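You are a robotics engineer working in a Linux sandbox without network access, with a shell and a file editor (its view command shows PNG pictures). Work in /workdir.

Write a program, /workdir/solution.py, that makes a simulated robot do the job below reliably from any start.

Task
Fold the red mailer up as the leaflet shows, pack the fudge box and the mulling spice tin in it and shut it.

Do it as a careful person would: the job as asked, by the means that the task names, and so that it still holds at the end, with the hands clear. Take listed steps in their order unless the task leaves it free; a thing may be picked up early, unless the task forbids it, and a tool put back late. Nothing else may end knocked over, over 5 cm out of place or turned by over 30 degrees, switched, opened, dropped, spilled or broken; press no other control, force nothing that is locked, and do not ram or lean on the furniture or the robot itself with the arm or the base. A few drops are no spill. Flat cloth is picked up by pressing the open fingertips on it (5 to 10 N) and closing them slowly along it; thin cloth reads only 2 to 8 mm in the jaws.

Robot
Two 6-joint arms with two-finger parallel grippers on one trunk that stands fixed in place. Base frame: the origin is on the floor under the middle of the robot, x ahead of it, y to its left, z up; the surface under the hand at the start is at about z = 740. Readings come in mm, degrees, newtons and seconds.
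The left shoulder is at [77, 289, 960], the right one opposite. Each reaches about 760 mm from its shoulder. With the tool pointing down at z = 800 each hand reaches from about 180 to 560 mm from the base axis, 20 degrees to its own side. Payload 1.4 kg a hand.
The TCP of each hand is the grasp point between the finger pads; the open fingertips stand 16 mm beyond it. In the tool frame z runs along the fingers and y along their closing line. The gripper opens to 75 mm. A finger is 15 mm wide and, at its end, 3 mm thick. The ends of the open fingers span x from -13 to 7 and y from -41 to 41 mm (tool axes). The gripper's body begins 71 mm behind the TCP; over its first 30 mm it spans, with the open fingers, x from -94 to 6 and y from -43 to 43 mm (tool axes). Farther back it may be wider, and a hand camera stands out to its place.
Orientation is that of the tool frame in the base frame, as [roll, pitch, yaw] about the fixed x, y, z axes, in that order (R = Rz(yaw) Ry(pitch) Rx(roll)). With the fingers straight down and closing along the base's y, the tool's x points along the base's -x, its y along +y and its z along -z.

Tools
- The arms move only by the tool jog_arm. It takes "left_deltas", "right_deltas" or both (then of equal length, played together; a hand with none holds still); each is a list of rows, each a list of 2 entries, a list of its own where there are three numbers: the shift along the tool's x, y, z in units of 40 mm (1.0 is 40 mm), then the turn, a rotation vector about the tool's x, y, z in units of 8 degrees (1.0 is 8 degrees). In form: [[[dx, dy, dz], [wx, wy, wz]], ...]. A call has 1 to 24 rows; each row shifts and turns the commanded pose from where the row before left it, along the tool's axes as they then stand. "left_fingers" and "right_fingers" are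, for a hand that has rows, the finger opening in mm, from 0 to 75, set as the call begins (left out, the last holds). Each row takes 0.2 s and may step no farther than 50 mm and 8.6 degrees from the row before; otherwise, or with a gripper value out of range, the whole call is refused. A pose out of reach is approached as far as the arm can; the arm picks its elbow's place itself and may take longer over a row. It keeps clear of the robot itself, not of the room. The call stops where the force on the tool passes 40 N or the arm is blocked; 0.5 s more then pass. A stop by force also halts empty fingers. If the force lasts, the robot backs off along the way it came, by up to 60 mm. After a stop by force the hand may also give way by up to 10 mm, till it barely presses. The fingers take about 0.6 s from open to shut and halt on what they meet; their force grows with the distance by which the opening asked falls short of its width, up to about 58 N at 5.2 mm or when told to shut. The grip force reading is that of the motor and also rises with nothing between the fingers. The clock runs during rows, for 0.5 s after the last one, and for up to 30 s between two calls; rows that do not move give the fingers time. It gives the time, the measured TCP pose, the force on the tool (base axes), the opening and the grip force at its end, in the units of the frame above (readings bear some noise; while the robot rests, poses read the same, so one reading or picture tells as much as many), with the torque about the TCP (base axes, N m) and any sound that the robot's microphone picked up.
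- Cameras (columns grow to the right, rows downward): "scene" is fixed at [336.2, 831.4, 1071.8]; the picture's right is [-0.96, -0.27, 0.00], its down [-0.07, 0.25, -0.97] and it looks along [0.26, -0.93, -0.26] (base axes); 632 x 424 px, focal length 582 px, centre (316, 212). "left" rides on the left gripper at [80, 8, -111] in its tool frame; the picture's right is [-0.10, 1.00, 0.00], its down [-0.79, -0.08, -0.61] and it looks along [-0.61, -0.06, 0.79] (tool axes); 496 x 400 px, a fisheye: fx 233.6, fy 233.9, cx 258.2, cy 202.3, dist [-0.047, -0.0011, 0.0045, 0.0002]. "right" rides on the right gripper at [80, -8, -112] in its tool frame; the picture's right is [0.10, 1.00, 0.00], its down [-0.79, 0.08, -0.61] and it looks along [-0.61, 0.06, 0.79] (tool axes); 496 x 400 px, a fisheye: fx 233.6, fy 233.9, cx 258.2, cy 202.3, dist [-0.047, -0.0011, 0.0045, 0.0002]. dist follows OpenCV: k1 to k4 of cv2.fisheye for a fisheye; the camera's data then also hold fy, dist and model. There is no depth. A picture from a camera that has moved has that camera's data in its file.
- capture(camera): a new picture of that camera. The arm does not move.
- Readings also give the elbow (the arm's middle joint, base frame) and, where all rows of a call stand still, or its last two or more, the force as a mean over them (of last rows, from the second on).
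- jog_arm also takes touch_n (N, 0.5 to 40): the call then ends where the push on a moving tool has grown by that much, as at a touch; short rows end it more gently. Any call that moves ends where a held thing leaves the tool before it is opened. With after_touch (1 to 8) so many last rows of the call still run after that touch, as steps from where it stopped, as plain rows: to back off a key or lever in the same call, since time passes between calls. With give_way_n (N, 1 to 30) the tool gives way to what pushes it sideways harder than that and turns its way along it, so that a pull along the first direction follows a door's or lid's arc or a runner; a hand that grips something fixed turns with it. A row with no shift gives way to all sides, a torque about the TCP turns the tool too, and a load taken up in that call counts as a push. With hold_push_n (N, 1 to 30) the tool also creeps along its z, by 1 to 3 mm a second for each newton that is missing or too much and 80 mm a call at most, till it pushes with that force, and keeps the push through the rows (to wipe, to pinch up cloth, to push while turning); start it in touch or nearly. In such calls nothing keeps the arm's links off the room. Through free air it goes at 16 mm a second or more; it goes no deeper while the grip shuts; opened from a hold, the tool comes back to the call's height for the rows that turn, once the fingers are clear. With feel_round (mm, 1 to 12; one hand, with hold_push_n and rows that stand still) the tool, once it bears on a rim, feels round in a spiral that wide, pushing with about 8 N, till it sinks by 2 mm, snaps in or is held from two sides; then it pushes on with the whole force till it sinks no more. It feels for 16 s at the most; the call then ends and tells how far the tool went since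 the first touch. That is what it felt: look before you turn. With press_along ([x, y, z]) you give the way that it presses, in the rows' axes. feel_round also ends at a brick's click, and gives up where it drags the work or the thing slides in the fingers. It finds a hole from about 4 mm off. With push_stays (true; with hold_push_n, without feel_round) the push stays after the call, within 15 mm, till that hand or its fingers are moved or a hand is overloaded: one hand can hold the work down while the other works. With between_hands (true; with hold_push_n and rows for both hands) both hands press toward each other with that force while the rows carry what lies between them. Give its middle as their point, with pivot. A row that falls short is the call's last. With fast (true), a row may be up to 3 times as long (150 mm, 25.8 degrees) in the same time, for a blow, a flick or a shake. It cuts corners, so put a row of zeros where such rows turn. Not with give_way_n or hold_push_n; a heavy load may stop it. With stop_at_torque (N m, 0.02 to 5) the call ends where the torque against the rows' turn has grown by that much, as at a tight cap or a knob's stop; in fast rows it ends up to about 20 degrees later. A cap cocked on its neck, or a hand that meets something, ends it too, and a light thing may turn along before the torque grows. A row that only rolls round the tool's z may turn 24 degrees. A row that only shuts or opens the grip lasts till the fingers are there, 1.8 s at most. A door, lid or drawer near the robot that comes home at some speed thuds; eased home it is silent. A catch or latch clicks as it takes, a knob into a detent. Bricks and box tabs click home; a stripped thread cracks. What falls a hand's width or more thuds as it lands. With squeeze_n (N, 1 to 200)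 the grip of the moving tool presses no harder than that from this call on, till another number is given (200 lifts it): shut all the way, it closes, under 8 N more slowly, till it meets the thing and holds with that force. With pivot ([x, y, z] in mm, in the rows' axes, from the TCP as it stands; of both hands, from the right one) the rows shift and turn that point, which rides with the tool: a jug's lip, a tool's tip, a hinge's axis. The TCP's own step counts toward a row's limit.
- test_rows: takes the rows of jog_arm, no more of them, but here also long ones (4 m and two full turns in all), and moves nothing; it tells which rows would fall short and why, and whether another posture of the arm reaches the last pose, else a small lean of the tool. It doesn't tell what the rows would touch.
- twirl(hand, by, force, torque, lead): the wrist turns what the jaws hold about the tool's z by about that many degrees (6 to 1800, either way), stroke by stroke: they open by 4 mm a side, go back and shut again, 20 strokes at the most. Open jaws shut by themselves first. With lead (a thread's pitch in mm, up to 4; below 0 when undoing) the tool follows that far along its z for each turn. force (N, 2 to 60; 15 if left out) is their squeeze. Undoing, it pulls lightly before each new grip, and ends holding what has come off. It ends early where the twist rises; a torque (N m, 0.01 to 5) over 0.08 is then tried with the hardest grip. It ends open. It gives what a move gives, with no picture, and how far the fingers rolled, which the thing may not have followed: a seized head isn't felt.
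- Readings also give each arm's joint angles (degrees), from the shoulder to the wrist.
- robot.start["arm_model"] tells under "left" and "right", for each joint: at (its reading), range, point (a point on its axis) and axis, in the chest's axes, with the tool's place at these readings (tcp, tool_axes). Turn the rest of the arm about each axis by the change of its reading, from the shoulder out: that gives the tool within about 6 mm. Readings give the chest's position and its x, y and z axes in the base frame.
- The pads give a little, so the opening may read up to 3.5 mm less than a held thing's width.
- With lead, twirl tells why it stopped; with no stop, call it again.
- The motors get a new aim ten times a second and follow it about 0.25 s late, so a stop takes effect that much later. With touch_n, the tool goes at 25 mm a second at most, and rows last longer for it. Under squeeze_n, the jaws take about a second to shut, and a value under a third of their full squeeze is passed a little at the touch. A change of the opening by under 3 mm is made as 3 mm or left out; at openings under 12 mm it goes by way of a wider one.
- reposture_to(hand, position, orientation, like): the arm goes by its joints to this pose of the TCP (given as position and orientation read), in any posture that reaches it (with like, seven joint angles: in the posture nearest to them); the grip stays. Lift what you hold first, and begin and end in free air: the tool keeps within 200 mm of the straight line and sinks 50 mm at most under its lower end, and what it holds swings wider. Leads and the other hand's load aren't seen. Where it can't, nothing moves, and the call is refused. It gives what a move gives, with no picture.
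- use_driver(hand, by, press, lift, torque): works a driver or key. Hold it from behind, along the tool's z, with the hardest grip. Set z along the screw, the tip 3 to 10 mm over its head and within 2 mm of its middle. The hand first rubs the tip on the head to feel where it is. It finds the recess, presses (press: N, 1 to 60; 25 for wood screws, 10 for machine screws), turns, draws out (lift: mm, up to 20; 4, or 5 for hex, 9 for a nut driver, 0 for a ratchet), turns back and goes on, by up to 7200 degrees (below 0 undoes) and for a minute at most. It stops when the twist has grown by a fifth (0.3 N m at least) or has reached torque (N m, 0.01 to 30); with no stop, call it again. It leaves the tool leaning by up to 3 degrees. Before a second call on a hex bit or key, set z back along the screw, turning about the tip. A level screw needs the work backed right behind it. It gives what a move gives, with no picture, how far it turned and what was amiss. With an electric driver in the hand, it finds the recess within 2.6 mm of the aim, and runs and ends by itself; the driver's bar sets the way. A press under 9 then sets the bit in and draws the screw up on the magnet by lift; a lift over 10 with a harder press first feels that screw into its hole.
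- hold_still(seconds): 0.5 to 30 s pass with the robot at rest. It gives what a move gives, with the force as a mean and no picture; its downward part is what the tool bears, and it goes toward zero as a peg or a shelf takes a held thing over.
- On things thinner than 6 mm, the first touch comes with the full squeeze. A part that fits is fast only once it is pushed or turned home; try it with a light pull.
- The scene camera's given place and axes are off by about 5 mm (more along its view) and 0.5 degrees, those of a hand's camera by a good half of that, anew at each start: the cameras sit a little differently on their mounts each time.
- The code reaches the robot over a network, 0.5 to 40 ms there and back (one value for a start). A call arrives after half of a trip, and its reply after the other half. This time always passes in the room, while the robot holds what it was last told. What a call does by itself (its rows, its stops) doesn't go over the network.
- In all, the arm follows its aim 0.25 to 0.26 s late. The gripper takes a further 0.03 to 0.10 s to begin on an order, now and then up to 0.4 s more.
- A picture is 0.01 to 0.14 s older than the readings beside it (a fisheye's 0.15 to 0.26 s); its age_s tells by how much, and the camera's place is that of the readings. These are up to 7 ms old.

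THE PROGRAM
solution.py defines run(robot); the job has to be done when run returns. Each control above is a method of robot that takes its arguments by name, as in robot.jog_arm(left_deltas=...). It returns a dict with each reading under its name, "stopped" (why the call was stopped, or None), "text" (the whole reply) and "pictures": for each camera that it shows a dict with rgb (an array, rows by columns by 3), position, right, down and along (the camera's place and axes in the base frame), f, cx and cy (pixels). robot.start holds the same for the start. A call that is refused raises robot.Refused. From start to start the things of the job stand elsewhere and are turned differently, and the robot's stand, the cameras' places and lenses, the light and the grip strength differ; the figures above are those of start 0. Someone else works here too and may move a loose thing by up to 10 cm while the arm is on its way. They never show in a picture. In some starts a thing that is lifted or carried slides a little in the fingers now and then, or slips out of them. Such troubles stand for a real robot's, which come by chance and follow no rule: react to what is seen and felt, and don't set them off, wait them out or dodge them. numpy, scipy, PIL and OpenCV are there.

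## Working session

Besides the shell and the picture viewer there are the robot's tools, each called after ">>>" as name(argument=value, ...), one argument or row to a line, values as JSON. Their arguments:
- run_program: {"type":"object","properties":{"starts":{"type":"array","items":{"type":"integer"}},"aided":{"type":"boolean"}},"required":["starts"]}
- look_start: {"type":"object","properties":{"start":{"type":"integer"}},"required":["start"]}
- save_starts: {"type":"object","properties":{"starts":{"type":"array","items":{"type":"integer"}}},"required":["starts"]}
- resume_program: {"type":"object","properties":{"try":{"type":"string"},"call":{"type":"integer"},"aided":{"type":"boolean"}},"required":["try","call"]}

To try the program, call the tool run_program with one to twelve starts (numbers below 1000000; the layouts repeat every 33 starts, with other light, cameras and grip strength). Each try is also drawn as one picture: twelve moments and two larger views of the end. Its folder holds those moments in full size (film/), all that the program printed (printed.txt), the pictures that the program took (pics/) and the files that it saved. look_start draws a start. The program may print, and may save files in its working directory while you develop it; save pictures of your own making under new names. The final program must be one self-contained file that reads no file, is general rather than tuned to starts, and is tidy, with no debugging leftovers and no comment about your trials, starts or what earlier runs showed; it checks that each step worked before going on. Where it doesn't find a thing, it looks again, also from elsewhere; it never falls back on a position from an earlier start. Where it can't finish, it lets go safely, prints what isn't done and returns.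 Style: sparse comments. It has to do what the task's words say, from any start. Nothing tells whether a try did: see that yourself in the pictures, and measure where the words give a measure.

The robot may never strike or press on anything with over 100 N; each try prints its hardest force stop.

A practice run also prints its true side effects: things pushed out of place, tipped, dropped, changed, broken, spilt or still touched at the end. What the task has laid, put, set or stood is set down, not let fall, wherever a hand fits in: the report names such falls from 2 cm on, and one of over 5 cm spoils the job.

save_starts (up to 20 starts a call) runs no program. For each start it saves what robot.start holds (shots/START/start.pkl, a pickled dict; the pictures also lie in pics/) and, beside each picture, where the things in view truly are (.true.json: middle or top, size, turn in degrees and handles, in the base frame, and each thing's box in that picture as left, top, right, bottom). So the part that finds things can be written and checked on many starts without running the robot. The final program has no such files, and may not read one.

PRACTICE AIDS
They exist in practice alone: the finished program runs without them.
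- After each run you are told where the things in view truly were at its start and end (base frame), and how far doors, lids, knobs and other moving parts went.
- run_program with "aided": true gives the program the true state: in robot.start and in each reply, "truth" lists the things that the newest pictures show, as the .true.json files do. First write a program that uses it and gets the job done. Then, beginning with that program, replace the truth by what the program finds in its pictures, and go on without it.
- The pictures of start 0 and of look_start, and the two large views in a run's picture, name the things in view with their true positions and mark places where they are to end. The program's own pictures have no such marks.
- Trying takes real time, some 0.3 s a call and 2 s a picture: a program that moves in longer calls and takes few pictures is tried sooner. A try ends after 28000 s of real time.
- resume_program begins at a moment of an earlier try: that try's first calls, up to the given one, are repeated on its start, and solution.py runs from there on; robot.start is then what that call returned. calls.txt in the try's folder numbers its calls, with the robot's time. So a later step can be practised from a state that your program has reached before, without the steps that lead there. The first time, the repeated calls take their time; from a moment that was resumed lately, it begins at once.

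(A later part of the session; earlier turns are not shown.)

```bash
cd /workdir; wc -l src/*.py; ls runs | tail -20; ls dev
```

```text
   443 src/a_core.py
    67 src/b_shapes.py
   102 src/c_mailer.py
   380 src/d_sight.py
   176 src/e_motion.py
   265 src/f_items.py
   383 src/g_tray.py
   237 src/h_lid.py
    64 src/i_run.py
  2117 total
077_start18
077_start3
077_start30
077_start5
077_start7
078_start1
079_start1
080_start1
081_start10
081_start12
081_start19
081_start25
081_start27
081_start29
081_start3
081_start30
081_start34
081_start4
081_start5
081_start6
a.png
b.png
bw.py
cal.pkl
draw.py
dry.py
dv.py
e1.py
e10.py
e11.py
e12.py
e13.py
e14.py
e15.py
e16.py
e17.py
e18.py
e19.py
e2.py
e20.py
e21.py
e22.py
e23.py
e24.py
e25.py
e26.py
e27.py
e28.py
e29.py
e3.py
e30.py
e31.py
e4.py
e40.py
e41.py
e42.py
e5.py
e6.py
e7.py
e8.py
e9.py
ex.py
flat.py
h.py
ib.py
l2.sh
leaf.pkl
leaf.py
lg.sh
lib.py
lid.py
lk.py
log.sh
mk.sh
mont.py
o1.py
old_a_core.py
old_c_mailer.py
old_dv.py
old_f_skills.py
old_h_lid.py
opt.py
p1.py
p10.py
p11.py
p12.py
p13.py
p14.py
p2.py
p3.py
p4.py
p5.py
p6.py
p7.py
p8.py
p9.py
pl.py
r.py
sides.py
sl.py
sm.py
t1.py
t10.py
t11.py
t2.py
t20.py
t21.py
t22.py
t23.py
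t3.py
t30.py
t31.py
t4.py
t40.py
t5.py
t50.py
t51.py
t52.py
t53.py
t54.py
t6.py
t7.py
t8.py
t9.py
v.py
vis.py
walls.py
```

```bash
cd /workdir; cat src/a_core.py src/b_shapes.py
```

```text
import re
from contextlib import suppress
from itertools import product

import cv2
import numpy as np
from scipy.ndimage import map_coordinates
from scipy.optimize import least_squares
from scipy.spatial import ConvexHull
from scipy.spatial.transform import Rotation

HANDS = ('left', 'right')
SIDE = {'left': 1, 'right': -1}
OTHER = {'left': 'right', 'right': 'left'}
TABLE = 740.0
inv = np.linalg.inv
norm = np.linalg.norm


class Trouble(Exception):
    pass


# ---------------------------------------------------------------- geometry

def unit(v):
    v = np.asarray(v, float)
    return v / norm(v)


def pose(p=(0, 0, 0), R=None):
    M = np.eye(4)
    M[:3, 3] = p
    if R is not None:
        M[:3, :3] = R
    return M


def rot(axis, deg):
    c, s = np.cos(np.radians(deg)), np.sin(np.radians(deg))
    if axis == 'x':
        return np.array([[1, 0, 0], [0, c, -s], [0, s, c]])
    if axis == 'y':
        return np.array([[c, 0, s], [0, 1, 0], [-s, 0, c]])
    return np.array([[c, -s, 0], [s, c, 0], [0, 0, 1]])


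def turn(v):
    return cv2.Rodrigues(np.radians(np.asarray(v, float)))[0]


def turn_of(R):
    return np.degrees(Rotation.from_matrix(R).as_rotvec())


def nudge(v):
    return pose(v[:3], turn(v[3:6]))


def gap(A, B):
    return np.r_[A[:3, :3].T @ (B[:3, 3] - A[:3, 3]), turn_of(A[:3, :3].T @ B[:3, :3])]


def blend(A, B, t):
    return A @ nudge(gap(A, B) * t)


def apply(M, X):
    return np.asarray(X, float) @ M[:3, :3].T + M[:3, 3]


def planar(x, y, yaw):
    return pose([x, y, TABLE], rot('z', yaw))


def yaw_of(M):
    return np.degrees(np.arctan2(M[1, 0], M[0, 0]))


def wrap(a, period=360):
    return (a + period / 2) % period - period / 2


DOWN = np.diag([-1., 1., -1.])
TIP = (0, 0, 16)


def lean(azimuth, tilt, roll=0):
    """Fingers tilted from straight down toward the azimuth."""
    return rot('z', azimuth) @ rot('y', -tilt) @ DOWN @ rot('z', roll)


def facing(camera, azimuth=0, tilt=0):
    """The camera's side toward one azimuth, then the fingers tilted toward the other."""
    return lean(azimuth, tilt, azimuth + 180 - camera)


def put(p, R, point=TIP):
    """Tool pose that has the tool's point at p."""
    return pose(np.asarray(p, float) - R @ np.asarray(point, float), R)


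# ---------------------------------------------------------------- kinematics

LOW = np.array([-148, -88, 2, -88, 2, -118.])
HIGH = np.array([173, 118, 175, 88, 178, 118.])
STIFFNESS = np.array([80, 80, 80, 10, 10, 10.])
UPPER, FORE, WRIST, HAND = 264.0, 252.2, 74.0, np.array([44, 0, 166.6])


def links(h, q):
    """Points and axes of the six joints, and the TCP pose."""
    s = SIDE[h]
    R = rot('z', -s * q[0])
    a, b, c = np.radians([q[1], q[1] + q[2] - 13.76, q[1] + q[2] + q[3]])
    steps = np.array([[0, 0, 0], [20, 0, 0], [UPPER * np.sin(a), 0, UPPER * np.cos(a)],
                      [FORE * np.sin(b), 0, FORE * np.cos(b)], [WRIST * np.sin(c), 0, WRIST * np.cos(c)], [0, 0, 0]])
    points = np.array([60, 300 * s, 960.]) + np.cumsum(steps, 0) @ R.T
    P = R @ rot('y', np.degrees(c))
    H = P @ rot('x', -s * (q[4] - 90)) @ rot('z', -s * q[5])
    axes = np.array([[0, 0, -s], R[:, 1], R[:, 1], R[:, 1], -s * P[:, 0], -s * H[:, 2]])
    return points, axes, pose(points[5] + H @ HAND, H)


def forward(h, q):
    return links(h, q)[2]


def inverse(h, P):
    """Joint angles for a TCP pose, and how far they are from their limits."""
    s = SIDE[h]
    R = P[:3, :3]
    w = P[:3, 3] - R @ HAND - [60, 300 * s, 960.]
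    yaw = np.degrees(np.arctan2(w[1], w[0]))
    z = R[:, 2] @ rot('z', yaw)
    pitch = np.degrees(np.arctan2(z[0], z[2])) % 360
    side = np.degrees(np.arcsin(np.clip(-z[1], -1, 1)))
    roll = yaw_of((rot('z', yaw) @ rot('y', pitch) @ rot('x', side)).T @ R)
    out = np.hypot(w[0], w[1]) - 20 - WRIST * np.sin(np.radians(pitch))
    up = w[2] - WRIST * np.cos(np.radians(pitch))
    far = np.hypot(out, up)
    bend = np.arccos(np.clip((far ** 2 - UPPER ** 2 - FORE ** 2) / (2 * UPPER * FORE), -1, 1))
    q1 = np.degrees(np.arctan2(out, up) - np.arctan2(FORE * np.sin(bend), UPPER + FORE * np.cos(bend)))
    q2 = np.degrees(bend) + 13.76
    q = np.array([-s * yaw, q1, q2, pitch - q1 - q2, 90 - s * side, -s * roll])
    return q, min((q - LOW).min(), (HIGH - q).min(), (UPPER + FORE - far) / 2)


def torques(h, q, force, point=TIP):
    points, axes, P = links(h, q)
    return (np.cross(apply(P, point) - points, force) * axes).sum(1) / 1000


def weight_torques(h, q):
    points, axes, P = links(h, q)
    masses = ((1.2, points[1:3].mean(0), 2), (1.0, points[2:4].mean(0), 3), (1.3, apply(P, [-44, 0, -130]), 6))
    tau = np.zeros(6)
    for m, c, n in masses:
        d = c - points[:n]
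        tau[:n] += 0.00981 * m * (d[:, 0] * axes[:n, 1] - d[:, 1] * axes[:n, 0])
    return tau


# ---------------------------------------------------------------- cameras

def camera_pose(pic):
    U, _, V = np.linalg.svd(np.column_stack([pic['right'], pic['down'], pic['along']]))
    return pose(pic['position'], U @ V)


def distort(t, k):
    return 1 + t * t * (k[0] + t * t * (k[1] + t * t * (k[2] + t * t * k[3])))


def project(pic, C, X):
    Y = (np.asarray(X, float) - C[:3, 3]) @ C[:3, :3]
    if 'dist' in pic:
        r = np.hypot(Y[..., 0], Y[..., 1]) + 1e-9
        t = np.minimum(np.arctan2(r, Y[..., 2]), 1.6)
        k = t * distort(t, pic['dist']) / r
    else:
        k = 1 / np.maximum(Y[..., 2], 1e-3)
    return np.stack([pic['cx'] + pic['f'] * k * Y[..., 0], pic['cy'] + pic.get('fy', pic['f']) * k * Y[..., 1]], -1)


def rays(pic, C, uv):
    uv = np.asarray(uv, float)
    x, y = (uv[..., 0] - pic['cx']) / pic['f'], (uv[..., 1] - pic['cy']) / pic.get('fy', pic['f'])
    d = np.hypot(x, y) + 1e-9
    t = np.arctan(d)
    if 'dist' in pic:
        for _ in range(8):
            t = d / distort(t, pic['dist'])
    return np.stack([np.sin(t) * x / d, np.sin(t) * y / d, np.cos(t)], -1) @ C[:3, :3].T


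def on_plane(pic, C, uv, z):
    v = rays(pic, C, uv)
    return C[:3, 3] + v * ((z - C[2, 3]) / v[..., 2])[..., None]


def sample(img, uv):
    return map_coordinates(img, [uv[..., 1], uv[..., 0]], order=1, mode='constant', cval=0)


def fingertip_pixel(pic, guess):
    x0, y0 = int(guess[0]) - 20, int(guess[1]) - 20
    w = cv2.resize(pic['rgb'][y0:y0 + 50, x0:x0 + 40, 0].astype(np.float32), None, fx=4, fy=4,
                   interpolation=cv2.INTER_CUBIC)
    labels = cv2.connectedComponents((w < np.percentile(w[150:], 15) + 35).astype(np.uint8))[1]
    ys, xs = np.nonzero(labels == np.bincount(labels[-8:].ravel(), minlength=2)[1:].argmax() + 1)
    if not len(ys) or ys.min() < 25 or ys.min() > 150:
        return None
    y, x = ys.min(), xs[ys <= ys.min() + 1].mean()
    column = w[:, int(x)]
    light, dark = np.median(column[y - 24:y - 10]), np.median(column[y + 4:y + 14])
    y += 6
    while y > 0 and column[y] < (light + dark) / 2:
        y -= 1
    return np.array([x0 + (x + .5) / 4 - .5, y0 + (y + 1) / 4 - .5]) if light - dark > 45 else None


# ---------------------------------------------------------------- arms

# Joint offsets, camera on its mount, shoulder mount, give of the joints under load, backlash.
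CAL_MEAN = np.r_[np.zeros(12), 3, 0, 0, 0, -.9, 0, .15, .06, .02, .3, .5, .3, .08, 0, 0, .15, .08, .1]
CAL_SPREAD = np.r_[1, 1.2, 1.2, 2.5, 2.5, 2.5, .4, .4, .8, .35, .35, .35, 10, 6, 3, .4, .7, .4,
                   .02, .03, .03, .15, .2, .02, .01, .01, .01, .08, .08, .01]


class Arm:
    """Relates the motors' readings to where the hand truly is."""

    def __init__(self, h, start):
        self.h = h
        self.cal = CAL_MEAN.copy()
        self.read(start)
        self.aim = self.reading.copy()
        self.goal = self.pose()
        self.lens = start['pictures'][h]
        self.mount = inv(self.reading) @ camera_pose(self.lens)
        self.given_mount = self.mount.copy()
        self.tips, self.white = [], None
        self.drag = np.array([[.27, .85, .55, .5, .5, .45]] * 2)
        self.load = np.zeros(6)
        self.push = (np.zeros(3), TIP)

    def read(self, reply):
        h = self.h
        self.reading = pose(reply[h + '_position'],
                            Rotation.from_euler('xyz', reply[h + '_orientation'], degrees=True).as_matrix())
        self.q = inverse(h, self.reading)[0]
        self.width, self.grip = reply[h + '_width'], reply[h + '_grip_force']
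        self.force = np.array(reply.get(h + '_mean force', reply[h + '_wrist_force']), float)

    def pose(self, q=None, cal=None, load=0):
        q = self.q if q is None else q
        c = self.cal if cal is None else cal
        tau = weight_torques(self.h, q) - load
        P = forward(self.h, q + c[:6] + c[18:24] * tau + c[24:30] * np.tanh(tau / .1))
        shoulder = np.array([60, 300 * SIDE[self.h], 920.])
        return pose(shoulder + c[12:15], turn(c[15:18])) @ pose(-shoulder) @ P

    def now(self):
        return self.pose(load=self.load)

    def miss(self, point=TIP):
        return apply(self.goal, point) - apply(self.now(), point)

    def softness(self, point=TIP):
        """Millimetres that the point gives for each newton."""
        J = np.array([torques(self.h, self.q, d, point) for d in np.eye(3)])
        return 1000 * (J / STIFFNESS) @ J.T

    def camera(self, q=None, cal=None, load=None):
        c = self.cal if cal is None else cal
        return self.pose(q, c, self.load if load is None else load) @ self.mount @ nudge(c[6:12])

    def solve(self, P, load=0):
        Q = P
        for _ in range(3):
            q, margin = inverse(self.h, Q)
            Q = forward(self.h, q) @ inv(self.pose(q, load=load)) @ P
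        return inverse(self.h, Q)

    def sight_tips(self, pic):
        """The open fingertips in the picture fix the camera's place on its mount."""
        X = np.array([[5.2, s * (self.width / 2 + 1.8), 16] for s in (-1, 1)])
        seen = [fingertip_pixel(pic, u) for u in project(pic, self.given_mount, X)]
        if self.width < 70 or any(u is None for u in seen):
            return
        fit = least_squares(lambda v: np.r_[(project(pic, pose(v) @ self.given_mount, X) - seen).ravel(), v / 8],
                            np.zeros(3))
        if fit.cost < 2:
            self.tips.append(fit.x)
            self.mount = pose(np.median(self.tips, 0)) @ self.given_mount


class Hands:
    """Moves both arms along true poses, making up for the joints' friction and softness."""

    def __init__(self, robot):
        self.robot = robot
        self.arm = {h: Arm(h, robot.start) for h in HANDS}
        self.reply = robot.start
        self.clicks, self.carrying = 0, False

    def take(self, reply):
        self.reply = reply
        self.clicks += reply['text'].count('click')
        for arm in self.arm.values():
            arm.read(reply)
        return reply

    def picture(self, name):
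        return self.robot.capture(camera=name)['pictures'][name]

    def move(self, left=None, right=None, force=None, fingers=None, step=30, spin=7, wait=1, **options):
        """left, right: a pose or a list of them. force: {hand: (force or one per pose, tool point)} to exert."""
        ways = {h: list(w) if isinstance(w, list) else [w] for h, w in zip(HANDS, (left, right)) if w is not None}
        force = force or {}
        for h in force:
            ways.setdefault(h, [self.arm[h].goal])
        count = max(map(len, ways.values()))
        ways = {h: [self.arm[h].goal] + w + w[-1:] * (count - len(w)) for h, w in ways.items()}
        poses, marks = {h: [] for h in ways}, []
        for i in range(count):
            gaps = [gap(w[i], w[i + 1]) for w in ways.values()]
            n = max(1, int(np.ceil(max(max(norm(g[:3]) / step, norm(g[3:]) / spin) for g in gaps) - 1e-6)))
            marks += [i - 1 + (j + 1) / n for j in range(n)]
            for h, w in ways.items():
                poses[h] += [blend(w[i], w[i + 1], (j + 1) / n) for j in range(n)]
        aims, heading = {}, {}
        for h in poses:
            pushes, point = force.get(h, (np.zeros(3), TIP))
            pushes = np.atleast_2d(pushes)
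            pushes = np.column_stack([np.interp(marks, range(len(pushes)), f) for f in pushes.T])
            aims[h], heading[h] = self.aims_for(h, poses[h], pushes, point)
        if not self.send(aims, wait, fingers or {}, options):
            return False
        for h in poses:
            arm = self.arm[h]
            arm.goal = poses[h][-1]
            if not arm.load.any():
                lag = (inverse(h, arm.aim)[0] - arm.q) * heading[h]
                for j in np.nonzero(heading[h] * (lag < 2.5))[0]:
                    k = int(heading[h][j] > 0)
                    arm.drag[k, j] += .6 * (np.clip(lag[j], .1, 1.6) - arm.drag[k, j])
        return True

    def grip(self, h, opening, wait=4, **options):
        """Sets the fingers while the arm keeps its aim."""
        return self.send({h: [self.arm[h].aim]}, wait, {h: opening}, options)

    def aims_for(self, h, poses, pushes, point):
        arm = self.arm[h]
        q_at, aims, heading = arm.q.copy(), [], np.zeros(6)
        for P, push in zip(poses, pushes):
            q, margin = arm.solve(P)
            load = torques(h, q, push, point)
            if load.any():
                q, margin = arm.solve(P, load)
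            if margin < -3:
                raise Trouble('a pose is out of the %s arm\'s reach' % h)
            moving = np.abs(q - q_at) > .08
            heading = np.sign(q - q_at) * moving
            q_at = np.where(moving, q, q_at)
            q = q + heading * np.where(heading > 0, arm.drag[1], arm.drag[0]) + np.degrees(load / STIFFNESS)
            q = np.clip(q, LOW + .5, HIGH - .5)
            q[2] = max(q[2], 17)
            aims.append(forward(h, q))
        arm.load, arm.push = load, (push, point)
        return aims, heading

    def send(self, aims, wait, fingers, options):
        for h, opening in fingers.items():
            options[h + '_fingers'] = float(np.clip(opening, 0, 75))
            aims.setdefault(h, [self.arm[h].aim] * len(next(iter(aims.values()))))
        rows = {h: [] for h in aims}
        last = {h: self.arm[h].aim for h in aims}
        for i in range(len(next(iter(aims.values())))):
            gaps = [gap(last[h], aims[h][i]) for h in aims]
            n = int(np.ceil(max(max(norm(g[:3]) / 48, norm(g[3:]) / 8.4, 1e-6) for g in gaps)))
            for h in aims:
                rows[h] += [blend(last[h], aims[h][i], (j + 1) / n) for j in range(n)]
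                last[h] = aims[h][i]
        rows = {h: r + r[-1:] * wait for h, r in rows.items()}
        count = len(next(iter(rows.values())))
        for first in range(0, count, 24):
            for h in rows:
                arm, deltas = self.arm[h], []
                for P in rows[h][first:first + 24]:
                    g = gap(arm.aim, P)
                    deltas.append([(g[:3] / 40).tolist(), (g[3:] / 8).tolist()])
                    arm.aim = P
                options[h + '_deltas'] = deltas
            try:
                reply = self.take(self.robot.jog_arm(**options))
            except self.robot.Refused as refusal:
                for h in rows:
                    self.anchor(h)
                    self.arm[h].goal = self.arm[h].now()
                raise Trouble('a move was refused (%s)' % refusal)
            if slip := not self.carrying and re.search(r'stopped in row (\d+).*left the tool', reply['text']):
                rest = {h: rows.get(h, [arm.aim] * count)[first + int(slip[1]) - 1:] for h, arm in self.arm.items()}
                for h in HANDS:
                    self.anchor(h)
                return self.send(rest, 0, {}, options)
            short = [h for h in rows if h + ' hand out of reach' in reply['text']]
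            if reply['stopped'] or short:
                for h in HANDS if reply['stopped'] else short:
                    arm = self.arm[h]
                    self.anchor(h)
                    arm.load, arm.push = np.zeros(6), (np.zeros(3), TIP)
                    arm.goal = arm.now()
                return False
        return True

    def anchor(self, h):
        """After a call that was cut short the aim is set anew to where the arm stands."""
        self.arm[h].aim = self.arm[h].reading.copy()
        with suppress(self.robot.Refused):
            self.take(self.robot.reposture_to(hand=h, position=self.reply[h + '_position'],
                                              orientation=self.reply[h + '_orientation']))

    def settle(self, *hands, within=1.0, point=TIP):
        """Repeats the last goal till the fingertips are there."""
        for _ in range(4):
            off = [h for h in hands if norm(self.arm[h].miss(point)) > within]
            if not off or not self.move(**{h: self.arm[h].goal for h in off}, wait=0):
                break

    def insist(self, h, along, point=TIP, within=1.0, most=14, tries=4):
        """Pushes harder or less along these directions till the fingertip is at its goal."""
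        arm, along = self.arm[h], np.atleast_2d(along)
        for _ in range(tries):
            miss = along @ arm.miss(point)
            if norm(miss) < within:
                return True
            push = arm.push[0] + np.linalg.solve(along @ arm.softness(point) @ along.T, miss) @ along
            if not self.move(force={h: (push * min(1, most / norm(push)), point)}):
                return False
        return norm(along @ arm.miss(point)) < 2 * within


# ---------------------------------------------------------------- the robot's bulk

def hull(points):
    h = ConvexHull(points)
    return np.asarray(points, float)[h.vertices], np.unique(h.equations.round(6), axis=0)


def block(lo, hi):
    return [[x, y, z] for x in (lo[0], hi[0]) for y in (lo[1], hi[1]) for z in (lo[2], hi[2])]


def prism(x, z0, z1, r):
    return [[x + r * np.cos(a), r * np.sin(a), z] for a in np.arange(8) * np.pi / 4 for z in (z0, z1)]


FINGER = np.array([[x, y, z] for x, z, t in ((6, 16, 3), (-6, 16, 3), (-20, 0, 5), (-45, -28, 8), (6, -45, 23), (6, -60, 23),
                                             (-45, -60, 23)) for y in (0, t)], float)
FINGER_HULLS = {s: hull(FINGER * [1, s, 1]) for s in (-1, 1)}
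BODY_HULLS = [hull(p) for p in (
    block((-94, -43, -90), (6, 43, -60)), block((-97, -43, -60), (-45, 43, -48)), prism(-44, -90, -195, 31),
    block((-15, -14, -126), (75, 14, -112)), block((72, -22, -135), (104, 22, -103)))]


def hand_hulls(opening):
    parts = []
    for s, (corners, planes) in FINGER_HULLS.items():
        shift = np.array([0, s * opening / 2, 0])
        parts.append((corners + shift, np.c_[planes[:, :3], planes[:, 3] - planes[:, :3] @ shift]))
    return parts + BODY_HULLS


def arm_balls(h, q, opening):
    """Centres and radii of balls that cover the arm, from the shoulder out."""
    points, axes, P = links(h, q)
    out = SIDE[h] * axes[4]
    along = lambda a, b, n, r: np.c_[np.linspace(a, b, n), np.full(n, r)]
    w = opening / 2
    hand = np.array([[-44, 0, -166, 33], [-44, 0, -135, 31], [-44, 0, -105, 31], [10, 0, -119, 12], [35, 0, -119, 12],
                     [60, 0, -119, 12], [88, 0, -119, 22]]
                    + [[x, y, -75, 30] for x in (-18, -70) for y in (-22, 22)]
                    + [[x, s * (w + y), z, r] for s in (-1, 1)
                       for x, y, z, r in ((-10, 8, -42, 20), (-40, 5, -45, 18), (-8, 3, -14, 15), (0, 2, 8, 8))], float)
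    hand[:, :3] = apply(P, hand[:, :3])
    return np.r_[along(points[1], points[2], 6, 42), along(points[2], points[3], 7, 36),
                 along(points[3] + 45 * out, points[4] + 78 * out, 3, 35), hand]


def ball_gap(a, b):
    return (norm(a[:, None, :3] - b[None, :, :3], axis=2) - a[:, None, 3] - b[None, :, 3]).min()


def stand_gap(h, balls):
    """Room to the robot's platform, its pole and the arm's own upper part."""
    b = balls[9:]
    d = np.maximum(np.abs(b[:, :3] - [30, 0, 812]) - [138, 405, 48], 0)
    own = np.r_[balls[:9], [[60, 300 * SIDE[h], z, 45] for z in (880, 920, 960)]]
    return min((norm(d, axis=1) - b[:, 3]).min(), (np.hypot(b[:, 0] + 32, b[:, 1]) - b[:, 3] - 35).min(),
               ball_gap(own, balls[16:]))


def hull_gaps(P, opening, points):
    """Distance of each point from the fingers and from the hand's body."""
    X = apply(inv(P), points)
    d = np.array([(X @ planes[:, :3].T + planes[:, 3]).max(1) for _, planes in hand_hulls(opening)])
    return d[:2].min(0), d[2:].min(0)
```

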